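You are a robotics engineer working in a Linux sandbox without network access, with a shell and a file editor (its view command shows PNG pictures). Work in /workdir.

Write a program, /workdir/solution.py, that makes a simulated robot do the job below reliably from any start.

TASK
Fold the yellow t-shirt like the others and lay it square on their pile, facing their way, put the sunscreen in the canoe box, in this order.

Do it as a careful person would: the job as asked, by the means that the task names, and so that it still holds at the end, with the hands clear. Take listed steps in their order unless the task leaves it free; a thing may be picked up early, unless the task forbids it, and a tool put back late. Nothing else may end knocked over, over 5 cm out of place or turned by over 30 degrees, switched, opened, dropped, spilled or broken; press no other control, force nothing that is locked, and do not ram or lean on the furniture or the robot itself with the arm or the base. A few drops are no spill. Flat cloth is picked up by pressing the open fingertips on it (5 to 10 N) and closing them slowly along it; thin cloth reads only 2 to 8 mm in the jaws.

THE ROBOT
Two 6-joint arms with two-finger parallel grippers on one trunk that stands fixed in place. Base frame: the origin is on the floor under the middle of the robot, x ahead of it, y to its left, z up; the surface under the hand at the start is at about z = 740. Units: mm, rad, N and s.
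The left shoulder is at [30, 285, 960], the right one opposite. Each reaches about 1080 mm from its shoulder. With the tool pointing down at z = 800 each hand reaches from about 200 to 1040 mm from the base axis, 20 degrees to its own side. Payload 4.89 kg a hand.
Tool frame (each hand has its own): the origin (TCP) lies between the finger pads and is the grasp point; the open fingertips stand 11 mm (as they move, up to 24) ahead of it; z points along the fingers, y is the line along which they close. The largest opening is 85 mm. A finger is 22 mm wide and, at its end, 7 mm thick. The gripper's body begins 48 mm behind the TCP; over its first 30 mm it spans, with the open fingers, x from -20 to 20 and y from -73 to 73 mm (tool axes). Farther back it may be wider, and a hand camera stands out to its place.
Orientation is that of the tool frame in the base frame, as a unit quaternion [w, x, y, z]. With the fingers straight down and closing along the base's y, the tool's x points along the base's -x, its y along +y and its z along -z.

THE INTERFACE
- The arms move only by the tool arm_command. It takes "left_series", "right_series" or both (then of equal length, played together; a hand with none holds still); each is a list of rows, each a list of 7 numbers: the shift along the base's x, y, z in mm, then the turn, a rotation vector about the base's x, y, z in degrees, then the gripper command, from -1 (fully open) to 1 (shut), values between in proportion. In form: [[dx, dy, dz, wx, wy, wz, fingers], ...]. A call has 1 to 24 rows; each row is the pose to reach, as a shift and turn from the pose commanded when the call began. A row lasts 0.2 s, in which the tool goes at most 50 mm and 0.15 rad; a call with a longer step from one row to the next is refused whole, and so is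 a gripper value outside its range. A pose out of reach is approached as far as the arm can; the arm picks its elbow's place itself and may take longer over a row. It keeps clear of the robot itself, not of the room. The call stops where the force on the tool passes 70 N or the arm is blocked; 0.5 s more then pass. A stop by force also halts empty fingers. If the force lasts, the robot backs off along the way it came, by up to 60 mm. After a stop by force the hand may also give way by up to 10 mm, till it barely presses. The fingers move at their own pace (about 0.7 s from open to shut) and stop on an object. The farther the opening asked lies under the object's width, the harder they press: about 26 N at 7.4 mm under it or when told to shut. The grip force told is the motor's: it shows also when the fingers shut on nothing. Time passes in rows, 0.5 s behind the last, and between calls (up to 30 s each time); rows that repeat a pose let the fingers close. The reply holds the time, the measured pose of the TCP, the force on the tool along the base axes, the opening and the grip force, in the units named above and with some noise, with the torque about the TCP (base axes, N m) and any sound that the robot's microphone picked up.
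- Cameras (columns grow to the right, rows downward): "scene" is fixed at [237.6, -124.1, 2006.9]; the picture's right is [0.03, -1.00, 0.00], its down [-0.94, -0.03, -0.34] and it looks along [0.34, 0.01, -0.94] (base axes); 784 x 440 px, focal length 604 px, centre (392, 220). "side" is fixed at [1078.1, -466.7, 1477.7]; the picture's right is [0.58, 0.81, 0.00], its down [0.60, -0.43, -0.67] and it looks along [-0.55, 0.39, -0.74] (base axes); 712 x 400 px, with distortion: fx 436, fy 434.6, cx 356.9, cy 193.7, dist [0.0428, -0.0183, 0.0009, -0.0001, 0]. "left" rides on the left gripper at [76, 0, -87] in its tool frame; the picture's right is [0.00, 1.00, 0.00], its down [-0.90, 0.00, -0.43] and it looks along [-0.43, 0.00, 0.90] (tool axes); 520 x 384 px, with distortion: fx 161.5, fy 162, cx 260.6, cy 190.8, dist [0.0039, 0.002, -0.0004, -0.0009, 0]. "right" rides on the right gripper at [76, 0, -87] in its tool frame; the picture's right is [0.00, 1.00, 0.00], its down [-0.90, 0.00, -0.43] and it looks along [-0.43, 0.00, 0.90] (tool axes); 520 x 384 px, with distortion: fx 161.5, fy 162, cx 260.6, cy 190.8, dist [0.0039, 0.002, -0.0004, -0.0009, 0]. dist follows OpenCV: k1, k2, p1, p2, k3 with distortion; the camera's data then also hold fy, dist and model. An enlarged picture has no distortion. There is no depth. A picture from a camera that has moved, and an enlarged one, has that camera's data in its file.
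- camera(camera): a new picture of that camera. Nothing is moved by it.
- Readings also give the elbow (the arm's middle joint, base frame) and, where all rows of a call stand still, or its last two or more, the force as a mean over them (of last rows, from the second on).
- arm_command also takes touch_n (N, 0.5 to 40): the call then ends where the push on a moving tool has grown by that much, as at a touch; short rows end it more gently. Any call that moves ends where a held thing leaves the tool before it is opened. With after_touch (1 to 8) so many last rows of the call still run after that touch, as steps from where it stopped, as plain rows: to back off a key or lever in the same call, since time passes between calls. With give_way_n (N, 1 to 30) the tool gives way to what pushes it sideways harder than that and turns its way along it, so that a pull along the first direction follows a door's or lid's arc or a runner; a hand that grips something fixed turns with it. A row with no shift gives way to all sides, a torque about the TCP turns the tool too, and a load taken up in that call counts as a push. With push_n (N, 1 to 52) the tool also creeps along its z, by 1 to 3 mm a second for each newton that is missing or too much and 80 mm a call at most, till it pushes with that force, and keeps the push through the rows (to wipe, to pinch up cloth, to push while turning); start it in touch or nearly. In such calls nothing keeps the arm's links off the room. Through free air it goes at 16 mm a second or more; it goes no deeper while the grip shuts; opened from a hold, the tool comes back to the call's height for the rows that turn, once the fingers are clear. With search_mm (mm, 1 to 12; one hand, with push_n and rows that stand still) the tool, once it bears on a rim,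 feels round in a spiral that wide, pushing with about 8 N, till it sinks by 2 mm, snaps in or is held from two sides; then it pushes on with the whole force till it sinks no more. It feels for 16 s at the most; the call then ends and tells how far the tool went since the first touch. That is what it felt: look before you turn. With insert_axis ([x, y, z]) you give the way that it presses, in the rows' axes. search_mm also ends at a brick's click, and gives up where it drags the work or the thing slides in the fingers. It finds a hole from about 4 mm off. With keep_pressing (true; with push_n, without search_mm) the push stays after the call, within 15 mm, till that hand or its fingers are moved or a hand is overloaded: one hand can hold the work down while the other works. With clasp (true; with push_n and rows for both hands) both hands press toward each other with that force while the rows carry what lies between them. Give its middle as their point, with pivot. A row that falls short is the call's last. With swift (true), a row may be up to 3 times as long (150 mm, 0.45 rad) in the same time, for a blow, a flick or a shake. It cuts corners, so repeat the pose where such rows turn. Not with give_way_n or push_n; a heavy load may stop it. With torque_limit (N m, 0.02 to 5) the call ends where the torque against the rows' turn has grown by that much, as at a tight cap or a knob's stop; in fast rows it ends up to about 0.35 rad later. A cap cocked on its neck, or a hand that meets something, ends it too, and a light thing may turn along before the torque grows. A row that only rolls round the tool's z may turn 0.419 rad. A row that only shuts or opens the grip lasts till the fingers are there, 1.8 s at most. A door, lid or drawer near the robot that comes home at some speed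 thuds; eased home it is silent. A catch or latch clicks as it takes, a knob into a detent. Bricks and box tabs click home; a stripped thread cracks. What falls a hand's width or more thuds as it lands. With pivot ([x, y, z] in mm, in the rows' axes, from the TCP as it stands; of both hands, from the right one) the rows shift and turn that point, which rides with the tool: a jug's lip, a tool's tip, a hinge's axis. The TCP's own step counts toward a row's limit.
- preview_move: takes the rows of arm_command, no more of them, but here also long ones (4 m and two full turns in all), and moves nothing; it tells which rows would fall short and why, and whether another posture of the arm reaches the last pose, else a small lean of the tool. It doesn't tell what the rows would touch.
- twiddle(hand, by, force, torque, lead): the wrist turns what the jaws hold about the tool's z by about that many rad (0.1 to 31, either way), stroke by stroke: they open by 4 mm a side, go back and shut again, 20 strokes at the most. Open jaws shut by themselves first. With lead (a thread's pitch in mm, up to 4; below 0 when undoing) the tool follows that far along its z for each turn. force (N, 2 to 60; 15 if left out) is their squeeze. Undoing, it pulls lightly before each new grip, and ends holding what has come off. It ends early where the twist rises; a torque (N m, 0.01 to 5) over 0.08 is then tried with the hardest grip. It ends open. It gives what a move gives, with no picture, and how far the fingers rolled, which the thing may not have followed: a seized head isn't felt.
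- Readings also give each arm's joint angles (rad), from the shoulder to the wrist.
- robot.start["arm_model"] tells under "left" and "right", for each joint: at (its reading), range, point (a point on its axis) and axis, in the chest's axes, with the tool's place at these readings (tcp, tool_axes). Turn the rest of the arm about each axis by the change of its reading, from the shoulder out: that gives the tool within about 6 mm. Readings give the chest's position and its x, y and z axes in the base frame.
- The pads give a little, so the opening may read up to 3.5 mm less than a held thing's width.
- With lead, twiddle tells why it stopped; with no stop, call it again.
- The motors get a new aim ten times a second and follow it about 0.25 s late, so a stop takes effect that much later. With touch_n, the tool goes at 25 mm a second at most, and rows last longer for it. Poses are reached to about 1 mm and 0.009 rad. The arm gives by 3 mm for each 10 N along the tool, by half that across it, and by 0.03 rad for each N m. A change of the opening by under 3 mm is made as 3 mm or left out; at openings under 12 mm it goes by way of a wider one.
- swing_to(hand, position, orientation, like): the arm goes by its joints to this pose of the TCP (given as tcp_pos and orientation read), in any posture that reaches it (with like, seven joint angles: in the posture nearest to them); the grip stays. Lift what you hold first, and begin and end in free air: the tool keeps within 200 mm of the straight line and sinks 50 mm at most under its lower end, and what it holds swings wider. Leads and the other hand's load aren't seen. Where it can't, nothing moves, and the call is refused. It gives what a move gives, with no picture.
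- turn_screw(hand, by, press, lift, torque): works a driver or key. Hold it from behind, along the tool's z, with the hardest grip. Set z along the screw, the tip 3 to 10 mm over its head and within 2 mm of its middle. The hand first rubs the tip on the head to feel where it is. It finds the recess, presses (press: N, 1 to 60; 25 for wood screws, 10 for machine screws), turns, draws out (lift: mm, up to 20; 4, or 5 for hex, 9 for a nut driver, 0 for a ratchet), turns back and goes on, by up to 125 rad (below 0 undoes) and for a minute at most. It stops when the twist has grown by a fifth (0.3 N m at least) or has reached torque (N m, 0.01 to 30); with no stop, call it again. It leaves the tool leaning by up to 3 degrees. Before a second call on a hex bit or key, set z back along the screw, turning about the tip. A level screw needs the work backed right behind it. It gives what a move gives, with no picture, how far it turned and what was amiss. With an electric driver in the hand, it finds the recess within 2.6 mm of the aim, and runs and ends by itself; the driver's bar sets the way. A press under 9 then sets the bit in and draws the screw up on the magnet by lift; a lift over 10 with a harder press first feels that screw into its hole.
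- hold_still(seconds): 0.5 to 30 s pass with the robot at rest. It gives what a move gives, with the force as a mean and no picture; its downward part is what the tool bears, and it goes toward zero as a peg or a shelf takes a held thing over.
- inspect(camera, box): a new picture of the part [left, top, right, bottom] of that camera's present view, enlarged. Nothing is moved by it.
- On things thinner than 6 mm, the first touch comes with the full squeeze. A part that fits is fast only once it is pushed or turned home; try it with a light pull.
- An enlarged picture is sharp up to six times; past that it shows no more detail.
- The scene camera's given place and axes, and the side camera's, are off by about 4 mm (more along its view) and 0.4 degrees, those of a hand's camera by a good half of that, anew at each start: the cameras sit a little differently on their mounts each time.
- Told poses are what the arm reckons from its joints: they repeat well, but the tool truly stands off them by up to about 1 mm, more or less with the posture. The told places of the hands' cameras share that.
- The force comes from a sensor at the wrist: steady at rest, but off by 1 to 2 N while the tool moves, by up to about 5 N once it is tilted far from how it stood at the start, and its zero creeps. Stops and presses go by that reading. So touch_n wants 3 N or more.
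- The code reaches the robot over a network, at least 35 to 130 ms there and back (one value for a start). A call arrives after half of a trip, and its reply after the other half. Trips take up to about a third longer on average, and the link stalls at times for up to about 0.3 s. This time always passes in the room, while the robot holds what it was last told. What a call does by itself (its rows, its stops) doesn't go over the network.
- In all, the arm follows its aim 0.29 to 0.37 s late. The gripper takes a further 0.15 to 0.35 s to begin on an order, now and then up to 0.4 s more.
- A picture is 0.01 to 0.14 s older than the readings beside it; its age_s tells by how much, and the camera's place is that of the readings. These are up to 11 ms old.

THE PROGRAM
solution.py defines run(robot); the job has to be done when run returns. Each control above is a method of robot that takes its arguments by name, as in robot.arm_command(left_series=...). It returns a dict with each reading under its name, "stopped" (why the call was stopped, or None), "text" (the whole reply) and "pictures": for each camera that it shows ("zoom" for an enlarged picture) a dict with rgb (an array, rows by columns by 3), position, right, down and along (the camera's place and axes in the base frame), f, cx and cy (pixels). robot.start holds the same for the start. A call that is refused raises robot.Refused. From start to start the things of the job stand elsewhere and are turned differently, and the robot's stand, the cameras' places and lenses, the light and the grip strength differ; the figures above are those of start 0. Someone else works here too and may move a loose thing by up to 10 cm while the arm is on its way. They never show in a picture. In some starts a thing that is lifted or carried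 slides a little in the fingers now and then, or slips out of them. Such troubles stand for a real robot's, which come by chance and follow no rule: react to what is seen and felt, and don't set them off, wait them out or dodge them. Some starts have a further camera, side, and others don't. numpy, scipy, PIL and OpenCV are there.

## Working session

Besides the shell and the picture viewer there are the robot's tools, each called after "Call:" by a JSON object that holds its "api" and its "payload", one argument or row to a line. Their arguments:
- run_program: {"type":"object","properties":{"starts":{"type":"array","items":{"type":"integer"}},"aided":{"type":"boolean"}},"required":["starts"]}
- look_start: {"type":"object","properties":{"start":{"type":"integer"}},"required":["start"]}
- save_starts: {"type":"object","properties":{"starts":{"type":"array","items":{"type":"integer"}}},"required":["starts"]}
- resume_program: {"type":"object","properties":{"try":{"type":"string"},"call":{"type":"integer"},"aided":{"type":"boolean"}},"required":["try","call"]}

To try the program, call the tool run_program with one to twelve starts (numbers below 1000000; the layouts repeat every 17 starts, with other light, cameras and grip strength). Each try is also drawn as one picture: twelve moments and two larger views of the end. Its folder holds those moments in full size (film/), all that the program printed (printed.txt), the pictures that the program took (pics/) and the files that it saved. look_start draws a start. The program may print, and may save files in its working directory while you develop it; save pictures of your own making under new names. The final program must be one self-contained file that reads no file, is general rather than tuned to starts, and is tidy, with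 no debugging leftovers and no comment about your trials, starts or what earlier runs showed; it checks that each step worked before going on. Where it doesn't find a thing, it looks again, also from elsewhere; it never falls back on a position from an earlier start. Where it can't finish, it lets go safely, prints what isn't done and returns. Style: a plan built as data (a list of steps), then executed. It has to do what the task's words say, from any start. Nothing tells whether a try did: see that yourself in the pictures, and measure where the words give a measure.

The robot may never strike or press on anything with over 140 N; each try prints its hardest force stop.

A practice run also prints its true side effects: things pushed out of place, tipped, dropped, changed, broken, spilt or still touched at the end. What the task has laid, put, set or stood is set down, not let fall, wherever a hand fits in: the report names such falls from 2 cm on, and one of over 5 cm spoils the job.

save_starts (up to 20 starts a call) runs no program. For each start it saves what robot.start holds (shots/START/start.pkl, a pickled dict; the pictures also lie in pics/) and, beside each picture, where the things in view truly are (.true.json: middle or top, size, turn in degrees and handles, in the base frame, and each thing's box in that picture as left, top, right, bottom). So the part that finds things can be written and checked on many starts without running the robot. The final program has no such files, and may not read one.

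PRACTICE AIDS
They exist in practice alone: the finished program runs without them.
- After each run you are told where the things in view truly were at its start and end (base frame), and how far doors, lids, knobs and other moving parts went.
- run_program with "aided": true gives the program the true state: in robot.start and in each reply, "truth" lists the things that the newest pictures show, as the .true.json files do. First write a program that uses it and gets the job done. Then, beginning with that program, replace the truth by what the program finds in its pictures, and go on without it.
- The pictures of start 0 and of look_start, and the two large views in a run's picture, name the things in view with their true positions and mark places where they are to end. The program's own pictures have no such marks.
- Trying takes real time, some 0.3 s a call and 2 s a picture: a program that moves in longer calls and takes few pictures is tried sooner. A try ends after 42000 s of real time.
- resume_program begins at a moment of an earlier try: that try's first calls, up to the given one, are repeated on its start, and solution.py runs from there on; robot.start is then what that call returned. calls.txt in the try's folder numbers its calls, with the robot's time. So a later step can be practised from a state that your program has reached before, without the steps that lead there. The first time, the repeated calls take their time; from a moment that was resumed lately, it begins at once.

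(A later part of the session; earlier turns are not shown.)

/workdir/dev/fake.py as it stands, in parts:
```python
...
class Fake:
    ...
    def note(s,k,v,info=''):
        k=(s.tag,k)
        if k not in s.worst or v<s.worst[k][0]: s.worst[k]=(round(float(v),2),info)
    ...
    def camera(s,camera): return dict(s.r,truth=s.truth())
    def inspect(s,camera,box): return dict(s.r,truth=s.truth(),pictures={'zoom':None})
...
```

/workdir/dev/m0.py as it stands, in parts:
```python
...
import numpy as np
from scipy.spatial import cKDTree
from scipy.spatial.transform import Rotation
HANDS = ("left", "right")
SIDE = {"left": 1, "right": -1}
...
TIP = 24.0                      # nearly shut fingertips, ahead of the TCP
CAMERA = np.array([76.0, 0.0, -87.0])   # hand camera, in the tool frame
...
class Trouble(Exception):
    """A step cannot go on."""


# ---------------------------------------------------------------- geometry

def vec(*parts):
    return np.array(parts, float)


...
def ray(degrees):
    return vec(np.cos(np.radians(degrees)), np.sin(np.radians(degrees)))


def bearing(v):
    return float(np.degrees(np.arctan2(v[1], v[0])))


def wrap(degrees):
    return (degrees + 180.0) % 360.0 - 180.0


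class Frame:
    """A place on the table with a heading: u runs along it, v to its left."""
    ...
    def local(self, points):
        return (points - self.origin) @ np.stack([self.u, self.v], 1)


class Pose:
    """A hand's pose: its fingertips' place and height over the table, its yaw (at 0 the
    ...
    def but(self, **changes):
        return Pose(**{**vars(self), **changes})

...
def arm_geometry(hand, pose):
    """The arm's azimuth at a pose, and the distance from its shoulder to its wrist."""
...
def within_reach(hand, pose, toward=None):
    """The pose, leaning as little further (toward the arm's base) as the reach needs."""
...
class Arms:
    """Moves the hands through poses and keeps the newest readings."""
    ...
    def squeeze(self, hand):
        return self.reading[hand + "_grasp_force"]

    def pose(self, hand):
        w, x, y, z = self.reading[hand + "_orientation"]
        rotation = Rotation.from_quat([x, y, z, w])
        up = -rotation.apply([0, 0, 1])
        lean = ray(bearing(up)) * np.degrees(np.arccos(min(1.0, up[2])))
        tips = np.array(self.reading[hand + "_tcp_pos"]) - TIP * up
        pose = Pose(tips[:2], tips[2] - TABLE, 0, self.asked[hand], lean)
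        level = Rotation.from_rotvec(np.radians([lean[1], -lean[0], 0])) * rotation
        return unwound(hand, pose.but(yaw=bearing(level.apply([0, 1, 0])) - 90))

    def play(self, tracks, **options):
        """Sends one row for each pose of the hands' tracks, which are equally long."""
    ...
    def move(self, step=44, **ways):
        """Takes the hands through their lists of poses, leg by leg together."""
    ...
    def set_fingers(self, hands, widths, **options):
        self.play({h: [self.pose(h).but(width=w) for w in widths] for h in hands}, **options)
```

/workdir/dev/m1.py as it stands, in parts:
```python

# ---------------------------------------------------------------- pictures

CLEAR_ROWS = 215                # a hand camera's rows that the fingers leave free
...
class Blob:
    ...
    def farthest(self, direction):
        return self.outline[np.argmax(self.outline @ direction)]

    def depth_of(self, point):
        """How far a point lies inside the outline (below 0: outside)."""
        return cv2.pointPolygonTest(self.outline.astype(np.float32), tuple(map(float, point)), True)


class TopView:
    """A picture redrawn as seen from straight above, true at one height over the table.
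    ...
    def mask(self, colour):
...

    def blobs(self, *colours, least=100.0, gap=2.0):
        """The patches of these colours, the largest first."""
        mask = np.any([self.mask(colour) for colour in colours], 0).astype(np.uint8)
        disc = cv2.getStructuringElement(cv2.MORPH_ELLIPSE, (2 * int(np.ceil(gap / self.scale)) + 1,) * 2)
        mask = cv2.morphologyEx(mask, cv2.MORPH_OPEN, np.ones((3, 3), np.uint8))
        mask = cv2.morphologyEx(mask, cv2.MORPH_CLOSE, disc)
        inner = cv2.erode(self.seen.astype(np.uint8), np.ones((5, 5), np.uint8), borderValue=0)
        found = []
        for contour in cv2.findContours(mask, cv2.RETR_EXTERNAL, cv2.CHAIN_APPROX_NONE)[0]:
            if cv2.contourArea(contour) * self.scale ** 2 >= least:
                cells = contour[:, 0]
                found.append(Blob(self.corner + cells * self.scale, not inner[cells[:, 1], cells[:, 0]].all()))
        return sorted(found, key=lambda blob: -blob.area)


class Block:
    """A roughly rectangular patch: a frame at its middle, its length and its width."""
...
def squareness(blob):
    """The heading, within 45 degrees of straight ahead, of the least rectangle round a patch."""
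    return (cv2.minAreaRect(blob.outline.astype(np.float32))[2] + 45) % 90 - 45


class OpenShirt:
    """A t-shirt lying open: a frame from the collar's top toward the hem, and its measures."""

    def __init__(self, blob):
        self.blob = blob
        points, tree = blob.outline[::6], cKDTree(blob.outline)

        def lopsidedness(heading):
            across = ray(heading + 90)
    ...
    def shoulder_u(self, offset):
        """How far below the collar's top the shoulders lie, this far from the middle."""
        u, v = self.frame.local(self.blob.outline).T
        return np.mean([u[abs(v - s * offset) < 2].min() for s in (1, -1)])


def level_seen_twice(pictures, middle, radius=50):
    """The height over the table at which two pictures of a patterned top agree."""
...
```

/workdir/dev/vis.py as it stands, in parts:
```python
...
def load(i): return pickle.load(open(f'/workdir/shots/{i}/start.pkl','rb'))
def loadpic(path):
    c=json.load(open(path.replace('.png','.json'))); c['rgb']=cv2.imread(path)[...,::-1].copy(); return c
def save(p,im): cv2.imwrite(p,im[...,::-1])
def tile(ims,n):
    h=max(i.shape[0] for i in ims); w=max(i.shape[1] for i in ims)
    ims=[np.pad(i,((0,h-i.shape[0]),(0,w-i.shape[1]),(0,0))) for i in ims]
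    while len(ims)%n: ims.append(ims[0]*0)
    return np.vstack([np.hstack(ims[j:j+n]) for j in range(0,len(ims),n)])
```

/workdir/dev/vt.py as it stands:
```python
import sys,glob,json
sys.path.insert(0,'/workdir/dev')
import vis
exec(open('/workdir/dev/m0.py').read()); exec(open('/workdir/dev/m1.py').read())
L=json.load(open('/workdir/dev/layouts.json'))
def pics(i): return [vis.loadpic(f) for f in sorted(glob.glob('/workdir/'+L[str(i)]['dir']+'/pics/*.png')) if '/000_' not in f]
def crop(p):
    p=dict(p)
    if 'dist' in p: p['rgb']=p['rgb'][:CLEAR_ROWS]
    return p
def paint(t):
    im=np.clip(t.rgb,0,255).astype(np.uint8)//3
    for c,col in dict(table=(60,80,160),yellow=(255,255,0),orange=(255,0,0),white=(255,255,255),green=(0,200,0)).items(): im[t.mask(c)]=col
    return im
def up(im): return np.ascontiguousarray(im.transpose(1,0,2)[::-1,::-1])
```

View /tmp/a.png

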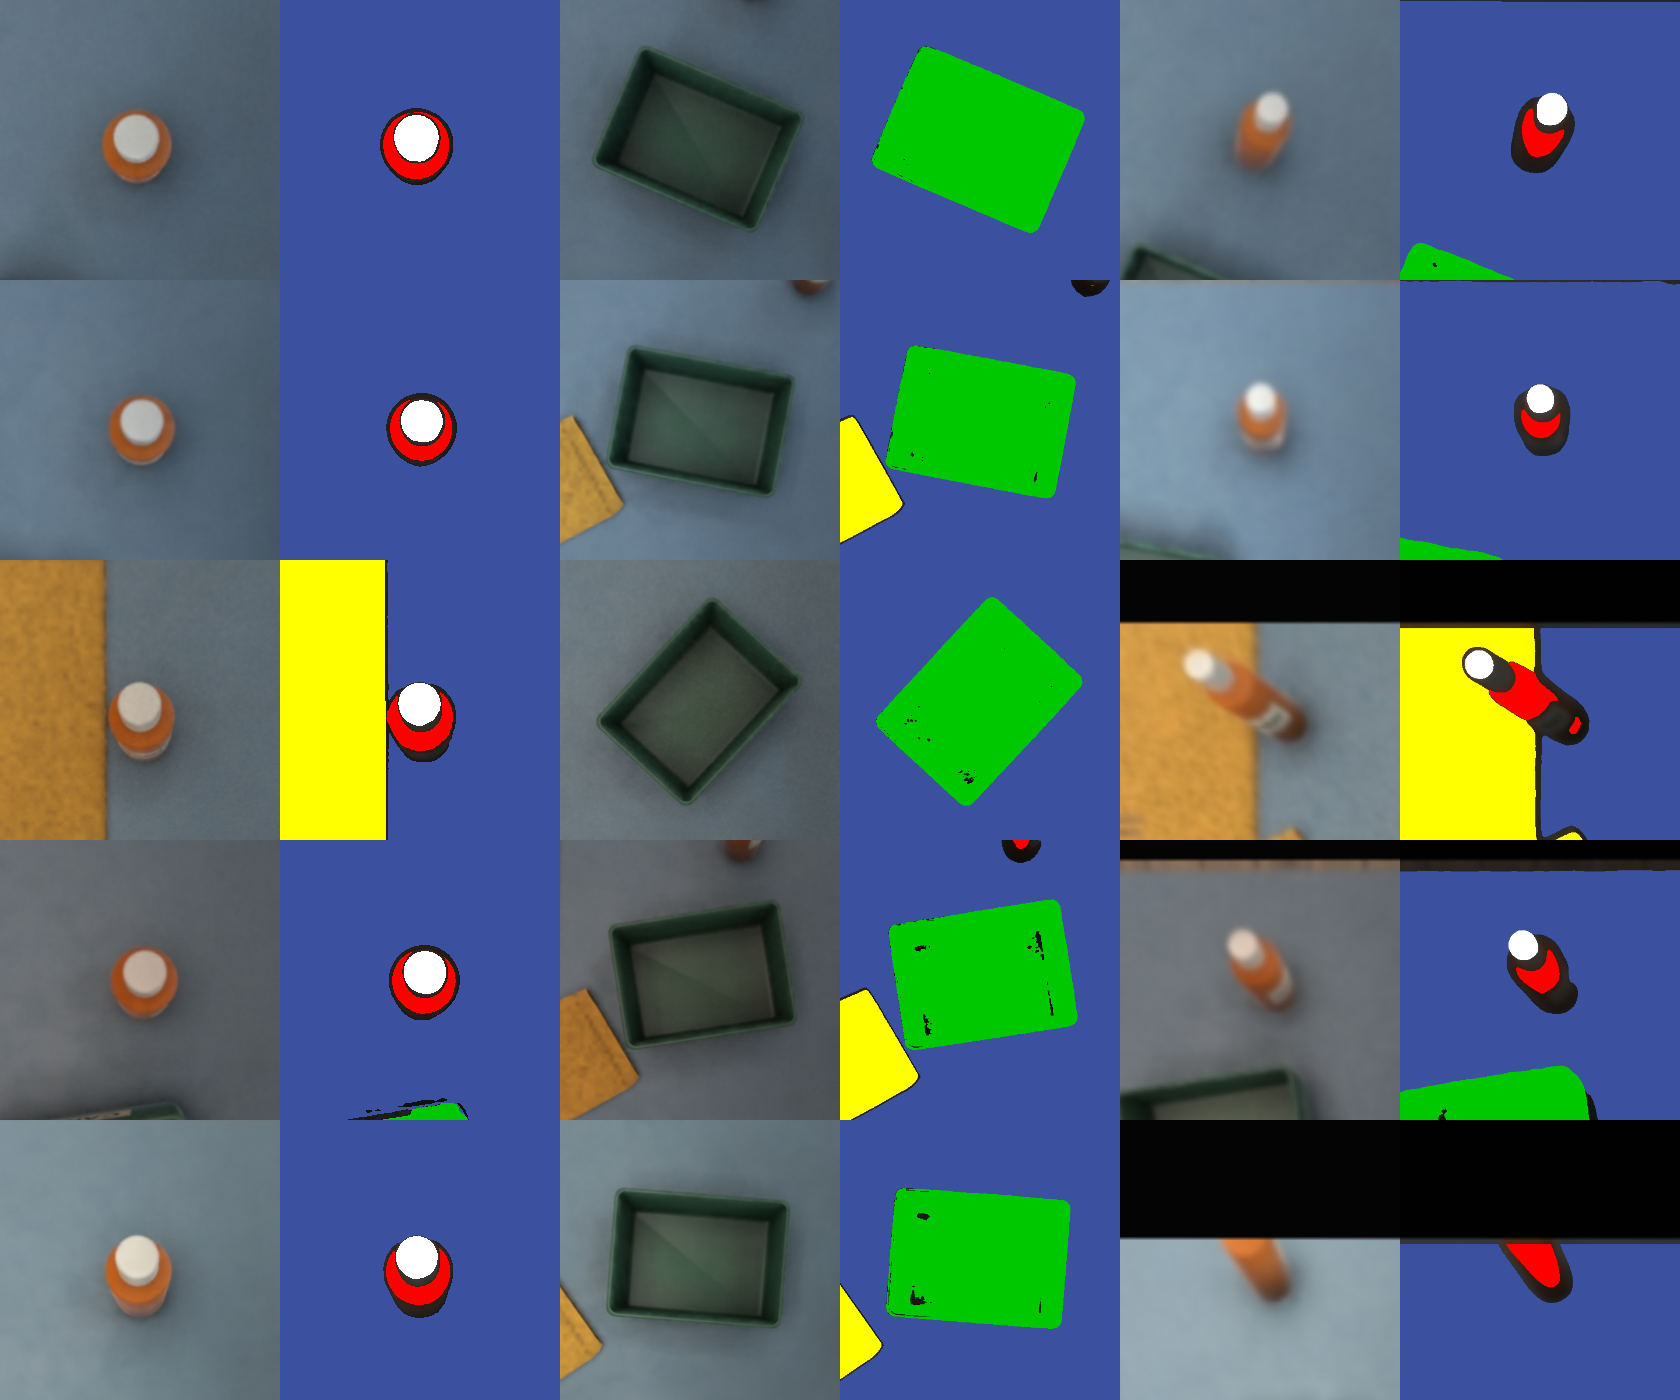

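```bash
cd /workdir; cat > dev/m2.py <<'E'


class Table:
    """The table top's extent."""

    def __init__(self, picture):
        view = TopView(picture, (600, 100), 900, 0)
        top = view.mask("table")
        ends = []
        for axis in (0, 1):
            share = top.sum(axis)
            cells = np.flatnonzero(share > 0.3 * share.max())
            runs = np.split(cells, np.flatnonzero(np.diff(cells) * view.scale > 500) + 1)
            ends.append(view.corner[axis] + view.scale * max(runs, key=len)[[0, -1]])
        self.low, self.high = np.array(ends).T

    def at(self, ahead, leftward):
        return self.low + (self.high - self.low) * vec(ahead, leftward)

    def margin(self, points):
        """How far the outermost of the points lies inside the edges."""
        return min((points - self.low).min(), (self.high - points).min())


# ---------------------------------------------------------------- looking

class Job:
    """What the steps share: the robot, its arms and what has been seen so far."""

    def __init__(self, robot):
        self.robot, self.arms = robot, Arms(robot)
        self.table = self.shirt = self.pile = self.pile_top = self.box = None
        self.cloth = None       # where the shirt was last seen or laid
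        self.size = None        # the length and width that it is to have when folded

    def picture(self, hand, wide=False):
        if wide:
            picture = self.robot.camera(camera=hand)["pictures"][hand]
            return {**picture, "rgb": picture["rgb"][:CLEAR_ROWS]}
        return self.robot.inspect(camera=hand, box=[110, 0, 410, CLEAR_ROWS])["pictures"]["zoom"]

    def over(self, place, height, yaw):
        """The pose that has the hand's camera at this height, with the place amid its view."""
        return Pose(place + ray(yaw) * (CAMERA[0] - 0.1 * height), height + CAMERA[2] - TIP, yaw)

    def search(self, hand, name, colours, level, pick):
        """Where a thing roughly is. Looks over the table from one place after another."""
        for ahead, aside in ((0.5, 0.15), (0.75, 0.2), (0.3, 0.25), (0.65, -0.05), (0.5, 0.35)):
            place = self.table.at(ahead, 0.5 + SIDE[hand] * aside)
            self.arms.move(**{hand: [self.over(place, 480, 0)]})
            view = TopView(self.picture(hand, wide=True), place, 650, level)
            blob = pick([b for b in view.blobs(*colours) if self.table.margin(b.middle) > 0])
            if blob is not None:
                return blob.middle
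        raise Trouble("the %s is not to be seen" % name)

    def find(self, hand, name, colours, place, radius, level, yaw, least):
        """Looks down on a thing near a place, again till all of it is in the middle of the view."""
        for _ in range(5):
            self.arms.move(**{hand: [self.over(place, level + 1.75 * radius, yaw)]})
            view = TopView(self.picture(hand), place, 1.5 * radius, level)
            blobs = [b for b in view.blobs(*colours, least=least) if self.table.margin(b.middle) > 0]
            blob = max(blobs, key=lambda b: b.depth_of(place), default=None)
            if blob and not blob.cut and np.linalg.norm(blob.middle - place) < 0.3 * radius:
                return blob, view
            if blob is None or np.linalg.norm(blob.middle - place) < 0.1 * radius:
                radius = min(1.3 * radius, 340)
            place = blob.middle if blob else place
        raise Trouble("the %s is not to be seen whole" % name)

    def find_cloth(self, radius, level):
        return self.find("left", "shirt", ["yellow"], self.cloth.origin, radius, level,
                         self.cloth.heading - 90, 12000)[0]

    def find_pile(self, place):
        blob, view = self.find("left", "pile", ["yellow"], place, 170, self.pile_top - 10, -30, 12000)
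        printed = view.blobs("white", "green", least=300)
        printed = [b.middle for b in printed if blob.depth_of(b.middle) > 0]
        facing = np.mean(printed, 0) - blob.middle if printed else vec(1, 0)
        headings = squareness(blob) + vec(0, 90, -90, 180)
        self.pile = Block(blob, max(headings, key=lambda heading: facing @ ray(heading)))
        return view.picture

    def unmoved(self, hand, blob, place, level):
        """Whether the cloth below a hand still has the outline that it was seen with."""
        view = TopView(self.picture(hand), place, 90, level)
        inside = view.area_of(blob)
        rim = np.ones((2 * int(12 / view.scale) + 1,) * 2, np.uint8)
        gone = view.mask("table") & (cv2.erode(inside, rim) > 0)
        return gone.sum() * view.scale ** 2 < 400


# ---------------------------------------------------------------- handling cloth

class Pinch:
    """A pinch on cloth. The fingers close along a bearing; the one ahead comes down on the
    anchor and stays there, unless the pinch is even, which gathers both sides to the anchor."""

    def __init__(self, anchor, toward, width, yaw_near, level=4, lean=(0, 0), even=False):
        yaw = min((toward - 90, toward + 90), key=lambda y: abs(wrap(y - yaw_near)))
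        self.shift = ray(toward) * (0 if even else width / 2)
        self.pose = Pose(anchor - self.shift, level, yaw, width, lean)


def take_cloth(job, blob, pinches):
    """Presses the open fingertips on the cloth and shuts them along it."""
    arms = job.arms
    poses = {h: within_reach(h, p.pose, ray(p.pose.yaw)) for h, p in pinches.items()}
    arms.move(**{h: [pose.but(height=pose.height + 75)] for h, pose in poses.items()})
    if not all(job.unmoved(h, blob, pose.xy, pose.height) for h, pose in poses.items()):
        raise Again("the shirt has been moved")
    arms.move(**{h: [pose, pose] for h, pose in poses.items()})
    arms.play({h: [arms.pose(h)] * 2 for h in poses}, push_n=7)
    tracks = {}
    for hand, pinch in pinches.items():
        now, wide = arms.pose(hand), pinch.pose.width
        tracks[hand] = [now.but(xy=now.xy + pinch.shift * (1 - max(width, 4) / wide), width=width)
                        for width in [*np.linspace(wide, 18, 4)[1:], 0, 0, 0, 0]]
    arms.play(tracks, push_n=7)
    for _ in range(2):
        slack = [h for h in pinches if arms.squeeze(h) < 8]
        if slack:
            arms.set_fingers(slack, [16, 0, 0, 0])
    if not all(map(arms.holds, pinches)):
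        let_go(job, pinches)
        raise Again("the fingers did not get hold of the shirt")


def carry(job, step, **ways):
    """Moves hands that hold something, and makes sure that they still do."""
    job.arms.move(step, **ways)
    if not all(map(job.arms.holds, ways)):
        raise Trouble("the shirt slipped from the fingers")


def let_go(job, hands, width=26, sweep=(0, 0)):
    """Opens the fingers a little and draws them out of the cloth."""
    ways = {}
    for hand in hands:
        now = job.arms.pose(hand).but(width=width)
        swept = now.but(xy=now.xy + sweep, height=now.height + 0.1 * np.linalg.norm(sweep))
        clear = swept.but(xy=swept.xy + 50 * np.sin(np.radians(now.lean)), height=swept.height + 65)
        ways[hand] = [now, now, now, swept, clear]
    job.arms.move(22, **ways)


def arch(start, end, parts=8):
    """Poses over an arch, along which a flap stays almost taut as it is folded over."""
    last, rise = 0.85 * np.pi, 0.45 * np.linalg.norm(end.xy - start.xy)
    poses = []
    for angle in np.linspace(0, last, parts + 1)[1:]:
        part = (1 - np.cos(angle)) / (1 - np.cos(last))
        pose = start.toward(end, part)
        poses.append(pose.but(height=pose.height + rise * (np.sin(angle) - part * np.sin(last))))
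    return poses


def towing_path(start, goal, grip, spacing):
    """The way to pull a point (in a flat thing's own frame) so that the thing trails from one
    frame to another: the point's places, and the thing's headings there."""
    reach, slant = np.linalg.norm(grip), bearing(grip)
    trail = reach + 7000 / reach
    ways = [ray(frame.heading + slant) for frame in (start, goal)]
    tails = [frame.at(*grip) - trail * way for frame, way in zip((start, goal), ways)]
    curve = CubicHermiteSpline([0, 1], tails, np.array(ways) * np.linalg.norm(tails[1] - tails[0]))
    parts = np.linspace(0, 1, 80)
    angles = np.degrees(np.unwrap(np.arctan2(*curve(parts, 1).T[::-1])))
    places = curve(parts) + trail * ray(angles).T
    gone = np.append(0, np.cumsum(np.linalg.norm(np.diff(places, axis=0), axis=1)))
    picks = np.searchsorted(gone, np.linspace(0, gone[-1], int(gone[-1] / spacing) + 2)[1:] - 1e-6)
    return places[picks], angles[picks] - angles[0] + start.heading


def stand_aside(job):
    """Takes the right hand out of the left one's way and view."""
    now = job.arms.pose("right")
    job.arms.move(right=[now.but(height=max(now.height, 150), lean=(0, 0)),
                         Pose(job.table.at(0.5, 0.25), 180, now.yaw)])


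# ---------------------------------------------------------------- the steps

def survey(job):
    """Finds the table, the open shirt and the pile, and measures the pile."""
    job.table = Table(job.robot.camera(camera="scene")["pictures"]["scene"])
    job.arms.move(right=[Pose(job.table.at(0.5, 0.15), 250, 0)])
    shirt = job.search("left", "shirt", ["yellow"], 0,
                       lambda blobs: next((b for b in blobs if b.area > 80000), None))
    job.cloth = Frame(shirt, 0)
    place = job.search("left", "pile", ["yellow"], 30,
                       lambda blobs: next((b for b in blobs if 15000 < b.area < 80000), None))
    job.pile_top = 40.0
    above = job.find_pile(place)
    now = job.arms.pose("left")
    job.arms.move(left=[now.but(xy=now.xy + 130 * ray(now.yaw - 90))])
    job.pile_top = level_seen_twice([above, job.picture("left")], job.pile.frame.origin)
    job.find_pile(job.pile.frame.origin)
    job.size = vec(job.pile.length, job.pile.width) + SIZE_ALLOWANCE


def turn_over(job):
    """Lifts the shirt by the ends of one fold line, so that this side falls in, turns it
    round and lays it face down with the hem toward the robot."""
    blob = job.find_cloth(300, 3)
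    shirt = job.shirt = OpenShirt(blob)
    frame, heading = shirt.frame, shirt.frame.heading
    job.cloth = Frame(blob.middle, heading)
    if shirt.lopsided > 15:
        raise Trouble("the shirt does not lie open")
    fold = job.size[1] / 2 + 9
    shoulder, hem = frame.at(shirt.shoulder_u(fold) + 14, fold), frame.at(shirt.length - 16, fold)
    hem_yaw = arm_geometry("left", Pose(hem, 0, 0))[0] - 166
    pinches = {"right": Pinch(shoulder, heading + 90, 36, heading, lean=15 * frame.u, even=True),
               "left": Pinch(hem, hem_yaw + 90, 36, hem_yaw, even=True)}
    job.arms.move(left=[Pose(hem, 150, hem_yaw, 36)], right=[Pose(shoulder - 250 * frame.v, 150, heading, 36)])
    take_cloth(job, blob, pinches)

    half, middle = np.linalg.norm(hem - shoulder) / 2 + 3, (hem + shoulder) / 2
    left_limit = min(frame.origin[1] + 160, job.pile.blob.outline[:, 1].min() - 75)
    laid = Frame((max(365, job.table.low[0] + 95) + half * ray(STRIP_HEADING)[0],
                  left_limit - half * ray(STRIP_HEADING)[1]), STRIP_HEADING)
    drop, about = shirt.half_span + fold, STRIP_HEADING + 180
    lifting = [(middle - 15, heading, 45),
               (vec(min(middle[0] - 40, laid.origin[0] + 100), middle[1] - 40), heading + 22, 230)]
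    turning = [(laid.at(25, -120), about / 2, drop + 50),
               (laid.at(40, -drop), about - 25, drop + 40),
               (laid.at(0, -drop - 45), about, drop + 18)]
    laying = [(laid.at(0, -drop + 45), about, drop - 50), (laid.at(0, -175), about, 175),
              (laid.at(0, -85), about, 80), (laid.at(0, -30), about, 30), (laid.at(0, 0), about, 16)]
    for keys, step in ((lifting, 28), (turning, 35), (laying, 22)):
        ways = {hand: [Pose(place + SIDE[hand] * half * ray(angle), height,
                            pinch.pose.yaw + angle - heading,
                            lean=pinch.pose.lean if keys is lifting else (0, 0))
                       for place, angle, height in keys] for hand, pinch in pinches.items()}
        if keys is turning:
            ways = {hand: way + way[-1:] * 3 for hand, way in ways.items()}
        carry(job, step, **ways)
    let_go(job, HANDS)
    job.cloth = Frame(laid.at(0, -135), STRIP_HEADING)


def fold_side(job):
    """Folds the other side in, by the hem's corner and the sleeve's end."""
    stand_aside(job)
    blob, shirt = job.find_cloth(235, 5), job.shirt
    job.cloth = Frame(blob.middle, job.cloth.heading)
    edge = left_edge(blob, job.cloth.heading)
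    heading, fold = edge.heading, -(job.size[1] - 5)
    corner, tip = blob.farthest(-edge.u - edge.v), blob.farthest(0.25 * edge.u - edge.v)
    collar_u = edge.local(blob.outline)[:, 0].max()
    flap = fold - edge.local(corner)[1]
    if abs(collar_u - edge.local(corner)[0] - shirt.length) > 40 or not 35 < flap < 110:
        raise Trouble("the shirt did not come to lie flat with one side folded in")

    kind = TUNE["hem"]
    if kind == "W":
        hem = Pinch(corner + 13 * edge.u + 26 * edge.v, heading + 90, 38, heading)
        hem_free, hem_u = flap - 26, 13
    elif kind == "U":
        hem = Pinch(corner + 30 * edge.u + 10 * edge.v, heading, 42, heading + 90)
        hem_free, hem_u = flap - 18, 28
    else:
        hem = Pinch(corner + 36 * ray(heading + 45), heading + 45, 44, heading + 135)
        hem_free, hem_u = flap - 27, 25
    kind = TUNE["sleeve"]
    if kind == "T":
        offset, toward, width = 33 * ray(103), 103, 42
    elif kind == "C":
        offset, toward, width = 26 * ray(148) + 27 * ray(58), 58, 38
    else:
        offset, toward, width = 11 * ray(58) + 31 * ray(148), 148, 42
    sleeve = Pinch(tip + offset[0] * edge.u + offset[1] * edge.v, heading + toward, width, heading + 120)
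    sleeve_free = flap + shirt.half_span - shirt.half_hem - offset[1] - 6
    take_cloth(job, blob, {"left": hem, "right": sleeve})

    high = TUNE["release"] == "high"
    ways = {}
    for hand, u, free, height, lean in (
            ("left", edge.local(corner)[0] + hem_u - 3, hem_free, 30 if high else 17, 50 if high else 15),
            ("right", collar_u - shirt.tip_u + offset[0], sleeve_free, 62 if high else 26, 25 if high else 10)):
        start = job.arms.pose(hand)
        reach = np.sqrt(max(free ** 2 - (height - 10) ** 2, 0))
        ways[hand] = arch(start, start.but(xy=edge.at(u, fold + reach), height=height, lean=lean * edge.v))
    carry(job, 22, **ways)
    let_go(job, HANDS, 30, (0 if high else 42) * edge.v)
    job.cloth = Frame(edge.at(collar_u - shirt.length / 2, fold / 2), heading)


def fold_in_half(job):
    """Folds the shoulders over toward the hem, which brings the front and the collar on top."""
    stand_aside(job)
    strip = Block(job.find_cloth(190, 8), job.cloth.heading)
    frame = job.cloth = strip.frame
    if abs(strip.width - job.size[1]) > 35 or abs(strip.length - job.shirt.length) > 45:
        raise Trouble("the shirt's sides are not folded in evenly")
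    anchor, aside = strip.length / 2 - 59, strip.width / 2 - 18
    take_cloth(job, strip.blob, {
        hand: Pinch(frame.at(anchor, SIDE[hand] * aside), frame.heading + 180, 40,
                    frame.heading - SIDE[hand] * 90, level=8) for hand in HANDS})
    fold_u = strip.length / 2 - BEND_LOSS - job.size[0]
    ways = {}
    for hand in HANDS:
        start = job.arms.pose(hand)
        ways[hand] = arch(start, start.but(xy=frame.at(fold_u - job.size[0] + 59 + 25, SIDE[hand] * (aside + 2)),
                                           height=72, lean=-10 * frame.u), 10)
    carry(job, 23, **ways)
    let_go(job, HANDS)
    job.cloth = Frame(frame.at(fold_u - job.size[0] / 2, 0), frame.heading)


def find_package(job):
    package = Block(job.find_cloth(160, 22), job.cloth.heading)
    job.cloth = package.frame
    if max(abs(vec(package.length, package.width) - job.size)) > 45:
        raise Trouble("the folded shirt is not of the pile's size")
    return package


def line_up(job):
    """Slides the folded shirt over the table till it lies before the pile, facing its way."""
    stand_aside(job)
    job.find_pile(job.pile.frame.origin)
    package, pile, arms = find_package(job), job.pile.frame, job.arms
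    if TUNE["stage"] == "none":
        return
    corners = np.array([(u, v) for u in (-0.5, 0.5) for v in (-0.5, 0.5)]) * job.size
    for slant in range(TUNE["slant"], 40, 5):
        gap = job.size[0] + 45
        goal = Frame(pile.at(-gap, -gap * np.tan(np.radians(slant))), pile.heading)
        if job.table.margin(np.array([goal.at(*c) for c in corners])) > 0:
            break
    frame = package.frame
    way = wrap(bearing(goal.origin - frame.origin) - (frame.heading + goal.heading) / 2)
    grip = ray(way) * min((job.size / 2 - 30) / (abs(ray(way)) + 1e-6))
    places, headings = towing_path(frame, goal, grip, 20)
    if TUNE["stage"] == "pinch":
        take_cloth(job, package.blob, {"left": Pinch(frame.at(grip[0], grip[1] - 4), frame.heading - 90, 45,
                                                     frame.heading, level=12, lean=10 * frame.v)})
        carry(job, 25, left=[Pose(p, 24, h) for p, h in zip(places, headings)])
        let_go(job, ["left"], 30)
    else:
        yaw = frame.heading + way - 180
        start = Pose(frame.at(*grip), 35, yaw, TUNE["spread"])
        arms.move(left=[start.but(height=110), start])
        arms.play({"left": [arms.pose("left")] * 4}, push_n=TUNE["press"])
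        pressed = arms.pose("left")
        arms.play({"left": [pressed.but(xy=p, yaw=pressed.yaw + h - frame.heading)
                            for p, h in zip(places, headings)]}, push_n=TUNE["press"])
        arms.move(25, left=[arms.pose("left").but(height=100)])
    job.cloth = goal


def lay_on_pile(job):
    """Lifts the fold and draws the shirt up onto the pile."""
    package = find_package(job)
    frame, pile = package.frame, job.pile
    way = wrap(bearing(pile.frame.origin - frame.origin) - (frame.heading + pile.frame.heading) / 2)
    anchor = package.length / 2 - 36
    grip = vec(anchor, np.clip(anchor * np.tan(np.radians(np.clip(way, -60, 60))), *vec(-1, 1) * (package.width / 2 - 26)))
    take_cloth(job, package.blob, {"left": Pinch(frame.at(*grip), frame.heading + 180, 45, frame.heading - 90,
                                                 level=12, lean=10 * frame.u)})
    goal = Frame(pile.frame.at(15, 0), pile.frame.heading)
    places, headings = towing_path(frame, goal, grip, 18)
    poses = []
    for k, (place, heading) in enumerate(zip(places, headings)):
        rising = np.interp(-pile.blob.depth_of(place), [35, 145], [job.pile_top + 70, 35])
        sinking = job.pile_top + np.interp(18 * (len(places) - 1 - k), [0, 25, 110, 190], [20, 28, 43, 73])
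        poses.append(Pose(place, min(rising, sinking), heading - 90))
    carry(job, 25, left=poses)
    let_go(job, ["left"], 30)
    job.cloth = pile.frame


def check_pile(job):
    """Measures the shirt on the pile."""
    top = Block(job.find_cloth(170, job.pile_top + 20), job.cloth.heading)
    off = job.pile.frame.local(top.frame.origin)
    note("stack", off, top.length, top.width, top.frame.heading - job.pile.frame.heading)


STRIP_HEADING = -12.0           # of the shirt lying face down, from its hem to its collar
SIZE_ALLOWANCE = (5.0, 4.0)
BEND_LOSS = 37.0                # length of cloth that goes into the bend of the half fold

PLAN = [survey, turn_over, fold_side, fold_in_half, line_up, lay_on_pile, check_pile]
E
python - <<'E'
import re
s=open('/workdir/dev/m0.py').read()
s=s.replace("from scipy.spatial import cKDTree","from scipy.interpolate import CubicHermiteSpline\nfrom scipy.spatial import cKDTree")
s=s.replace('''    """A step cannot go on."""
''','''    """A step cannot go on."""


class Again(Trouble):
    """A step has to be begun anew."""
''')
s=s.replace('''    def pose(self, hand):
        w, x''','''    def holds(self, hand):
        return self.width(hand) > 1.0 and self.squeeze(hand) > 5

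    def pose(self, hand):
        w, x''')
open('/workdir/dev/m0.py','w').write(s)
s=open('/workdir/dev/m1.py').read()
s=s.replace('''    def blobs(self, *colours''','''    def area_of(self, blob):
        cells = np.round((blob.outline - self.corner) / self.scale).astype(np.int32)
        return cv2.fillPoly(np.zeros(self.seen.shape, np.uint8), [cells], 1)

    def blobs(self, *colours''')
s=s.replace('''class OpenShirt:''','''def left_edge(blob, heading):
    """A frame along the long, straight left edge of a patch."""
    rough = Frame(blob.middle, heading)
    u, v = rough.local(blob.outline).T
    side = (abs(u - (u.max() + u.min()) / 2) < 0.42 * np.ptp(u)) & (v > v.max() - 70)
    slope, offset = np.polyfit(u[side], v[side], 1)
    return Frame(rough.at(0, offset), heading + np.degrees(np.arctan(slope)))


class OpenShirt:''')
open('/workdir/dev/m1.py','w').write(s)
E
cat > /tmp/v.py <<'E'
exec(open('/workdir/dev/vt.py').read()); TUNE={}; exec(open('/workdir/dev/m2.py').read())
for i in range(17):
    s=vis.load(i); t=Table(s['pictures']['scene']); print(i,t.low.round(),t.high.round(),s['left_tcp_pos'],s['right_tcp_pos'])
E
python /tmp/v.py
```

```text
0 [ 249. -800.] [1003.  746.] [627.6, 158.5, 1001.9] [556.9, -396.8, 1003.9]
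1 [ 285. -595.] [1046.  708.] [554.0, 80.8, 1082.1] [576.1, -383.5, 1018.5]
2 [ 186. -505.] [942. 737.] [651.8, 267.2, 990.9] [361.2, -647.6, 1070.0]
3 [ 188. -548.] [908. 420.] [624.8, 236.1, 1052.9] [635.0, -421.3, 1050.7]
4 [ 197. -454.] [951. 723.] [672.3, 227.4, 1015.5] [634.2, -402.2, 1075.3]
5 [ 236. -505.] [964. 600.] [556.6, 253.0, 1060.6] [628.3, -315.7, 1079.5]
6 [ 298. -503.] [1048.  496.] [626.8, 212.0, 982.7] [589.0, -327.1, 978.5]
7 [ 247. -555.] [940. 487.] [544.3, 134.2, 998.1] [587.7, -299.8, 990.8]
8 [ 195. -764.] [942. 786.] [590.8, 269.3, 1076.4] [620.2, -249.5, 1021.5]
9 [ 287. -501.] [1048.  798.] [540.9, 148.3, 1054.3] [619.8, -267.5, 1048.5]
10 [ 193. -492.] [951. 597.] [660.8, 311.7, 1006.5] [598.8, -242.9, 1016.4]
11 [ 182. -744.] [935. 786.] [593.1, 193.8, 1034.6] [661.0, -329.9, 1029.0]
12 [ 236. -505.] [996. 494.] [558.1, 249.7, 974.6] [517.7, -214.4, 1073.8]
13 [ 301. -503.] [1046.  723.] [583.5, 207.2, 993.2] [621.1, -282.3, 1006.4]
14 [ 195. -742.] [949. 678.] [538.2, 155.8, 1078.6] [674.0, -386.3, 1078.2]
15 [ 285. -791.] [1043.  462.] [711.9, 346.0, 1009.8] [704.0, -300.1, 996.9]
16 [ 193. -498.] [953. 208.] [635.1, 318.6, 1052.1] [684.2, -244.3, 985.3]
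```

```bash
cd /workdir; python - <<'E'
s=open('/workdir/dev/m2.py').read()
a=s.index('    def __init__(self, picture):\n        view = TopView(picture, (600'); b=s.index('    def at(self, ahead')
s=s[:a]+'''    def __init__(self, pictures):
        views = [TopView(picture, (600, 100), 900, 0) for picture in pictures]
        top = np.any([view.mask("table") for view in views], 0).astype(np.uint8)
        _, labels = cv2.connectedComponents(cv2.morphologyEx(top, cv2.MORPH_OPEN, np.ones((9, 9), np.uint8)))
        top = labels == np.bincount(labels[labels > 0]).argmax()
        ends = [np.flatnonzero(top.sum(axis) > 0.25 * top.sum(axis).max())[[0, -1]] for axis in (0, 1)]
        self.low, self.high = views[0].corner + views[0].scale * np.array(ends).T

'''+s[b:]
open('/workdir/dev/m2.py','w').write(s)
E
cat > /tmp/v.py <<'E'
exec(open('/workdir/dev/vt.py').read()); TUNE={}; exec(open('/workdir/dev/m2.py').read())
for i in range(17):
    s=vis.loadpic(L[str(i)]['dir']+'/pics/000_scene.png'); P=pics(i)
    t=Table([s,crop(P[2]),crop(P[4])]); print(i,t.low.round(),t.high.round())
E
python /tmp/v.py
```

```text
0 [ 249. -552.] [1003.  746.]
1 [ 285. -595.] [1046.  708.]
2 [ 186. -505.] [949. 791.]
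3 [ 188. -548.] [942. 422.]
4 [ 197. -498.] [951. 798.]
5 [ 236. -505.] [971. 798.]
6 [ 298. -503.] [1048.  795.]
7 [ 247. -555.] [962. 744.]
8 [ 195. -501.] [946. 793.]
9 [ 290. -501.] [1048.  798.]
10 [ 193. -498.] [949. 795.]
11 [ 182. -496.] [944. 793.]
12 [ 236. -505.] [994. 795.]
13 [ 301. -503.] [1048.  793.]
14 [ 195. -496.] [949. 795.]
15 [ 285. -496.] [1043.  793.]
16 [ 193. -498.] [953. 795.]
```

```bash
cd /workdir; cat > /tmp/v.py <<'E'
exec(open('/workdir/dev/vt.py').read()); TUNE={}; exec(open('/workdir/dev/m2.py').read())
ims=[]
for i in (0,1,3,7):
    s=vis.loadpic(L[str(i)]['dir']+'/pics/000_scene.png'); P=pics(i)
    for p in [s,crop(P[2])]:
        t=TopView(p,(600,100),900,0); print(t.table)
        ims+=[cv2.resize(up(x),(400,400)) for x in (np.clip(t.rgb,0,255).astype(np.uint8),paint(t))]
vis.save('/tmp/a.png',vis.tile(ims,4))
E
python /tmp/v.py; ls runs/009_start0/pics
```

```text
[105.179565 125.38588  142.64752 ]
[102.18275  121.035034 136.07208 ]
[ 99.527466 117.47059  128.44565 ]
[106.062515 123.95471  137.0681  ]
[ 98.935455 118.850204 132.4332  ]
[ 95.45264 104.36725 120.601  ]
[110.349205 128.48126  130.69476 ]
[ 94.25491 107.64042 112.6429 ]
000_left.json
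000_left.png
000_right.json
000_right.png
000_scene.json
000_scene.png
000_side.json
000_side.png
002_left.json
002_left.png
003_zoom.json
003_zoom.png
004_right.json
004_right.png
005_zoom.json
005_zoom.png
008_left.json
008_left.png
009_zoom.json
009_zoom.png
010_right.json
010_right.png
011_zoom.json
011_zoom.png
012_left.json
012_left.png
013_right.json
013_right.png
015_zoom.json
015_zoom.png
016_zoom.json
016_zoom.png
018_zoom.json
018_zoom.png
```

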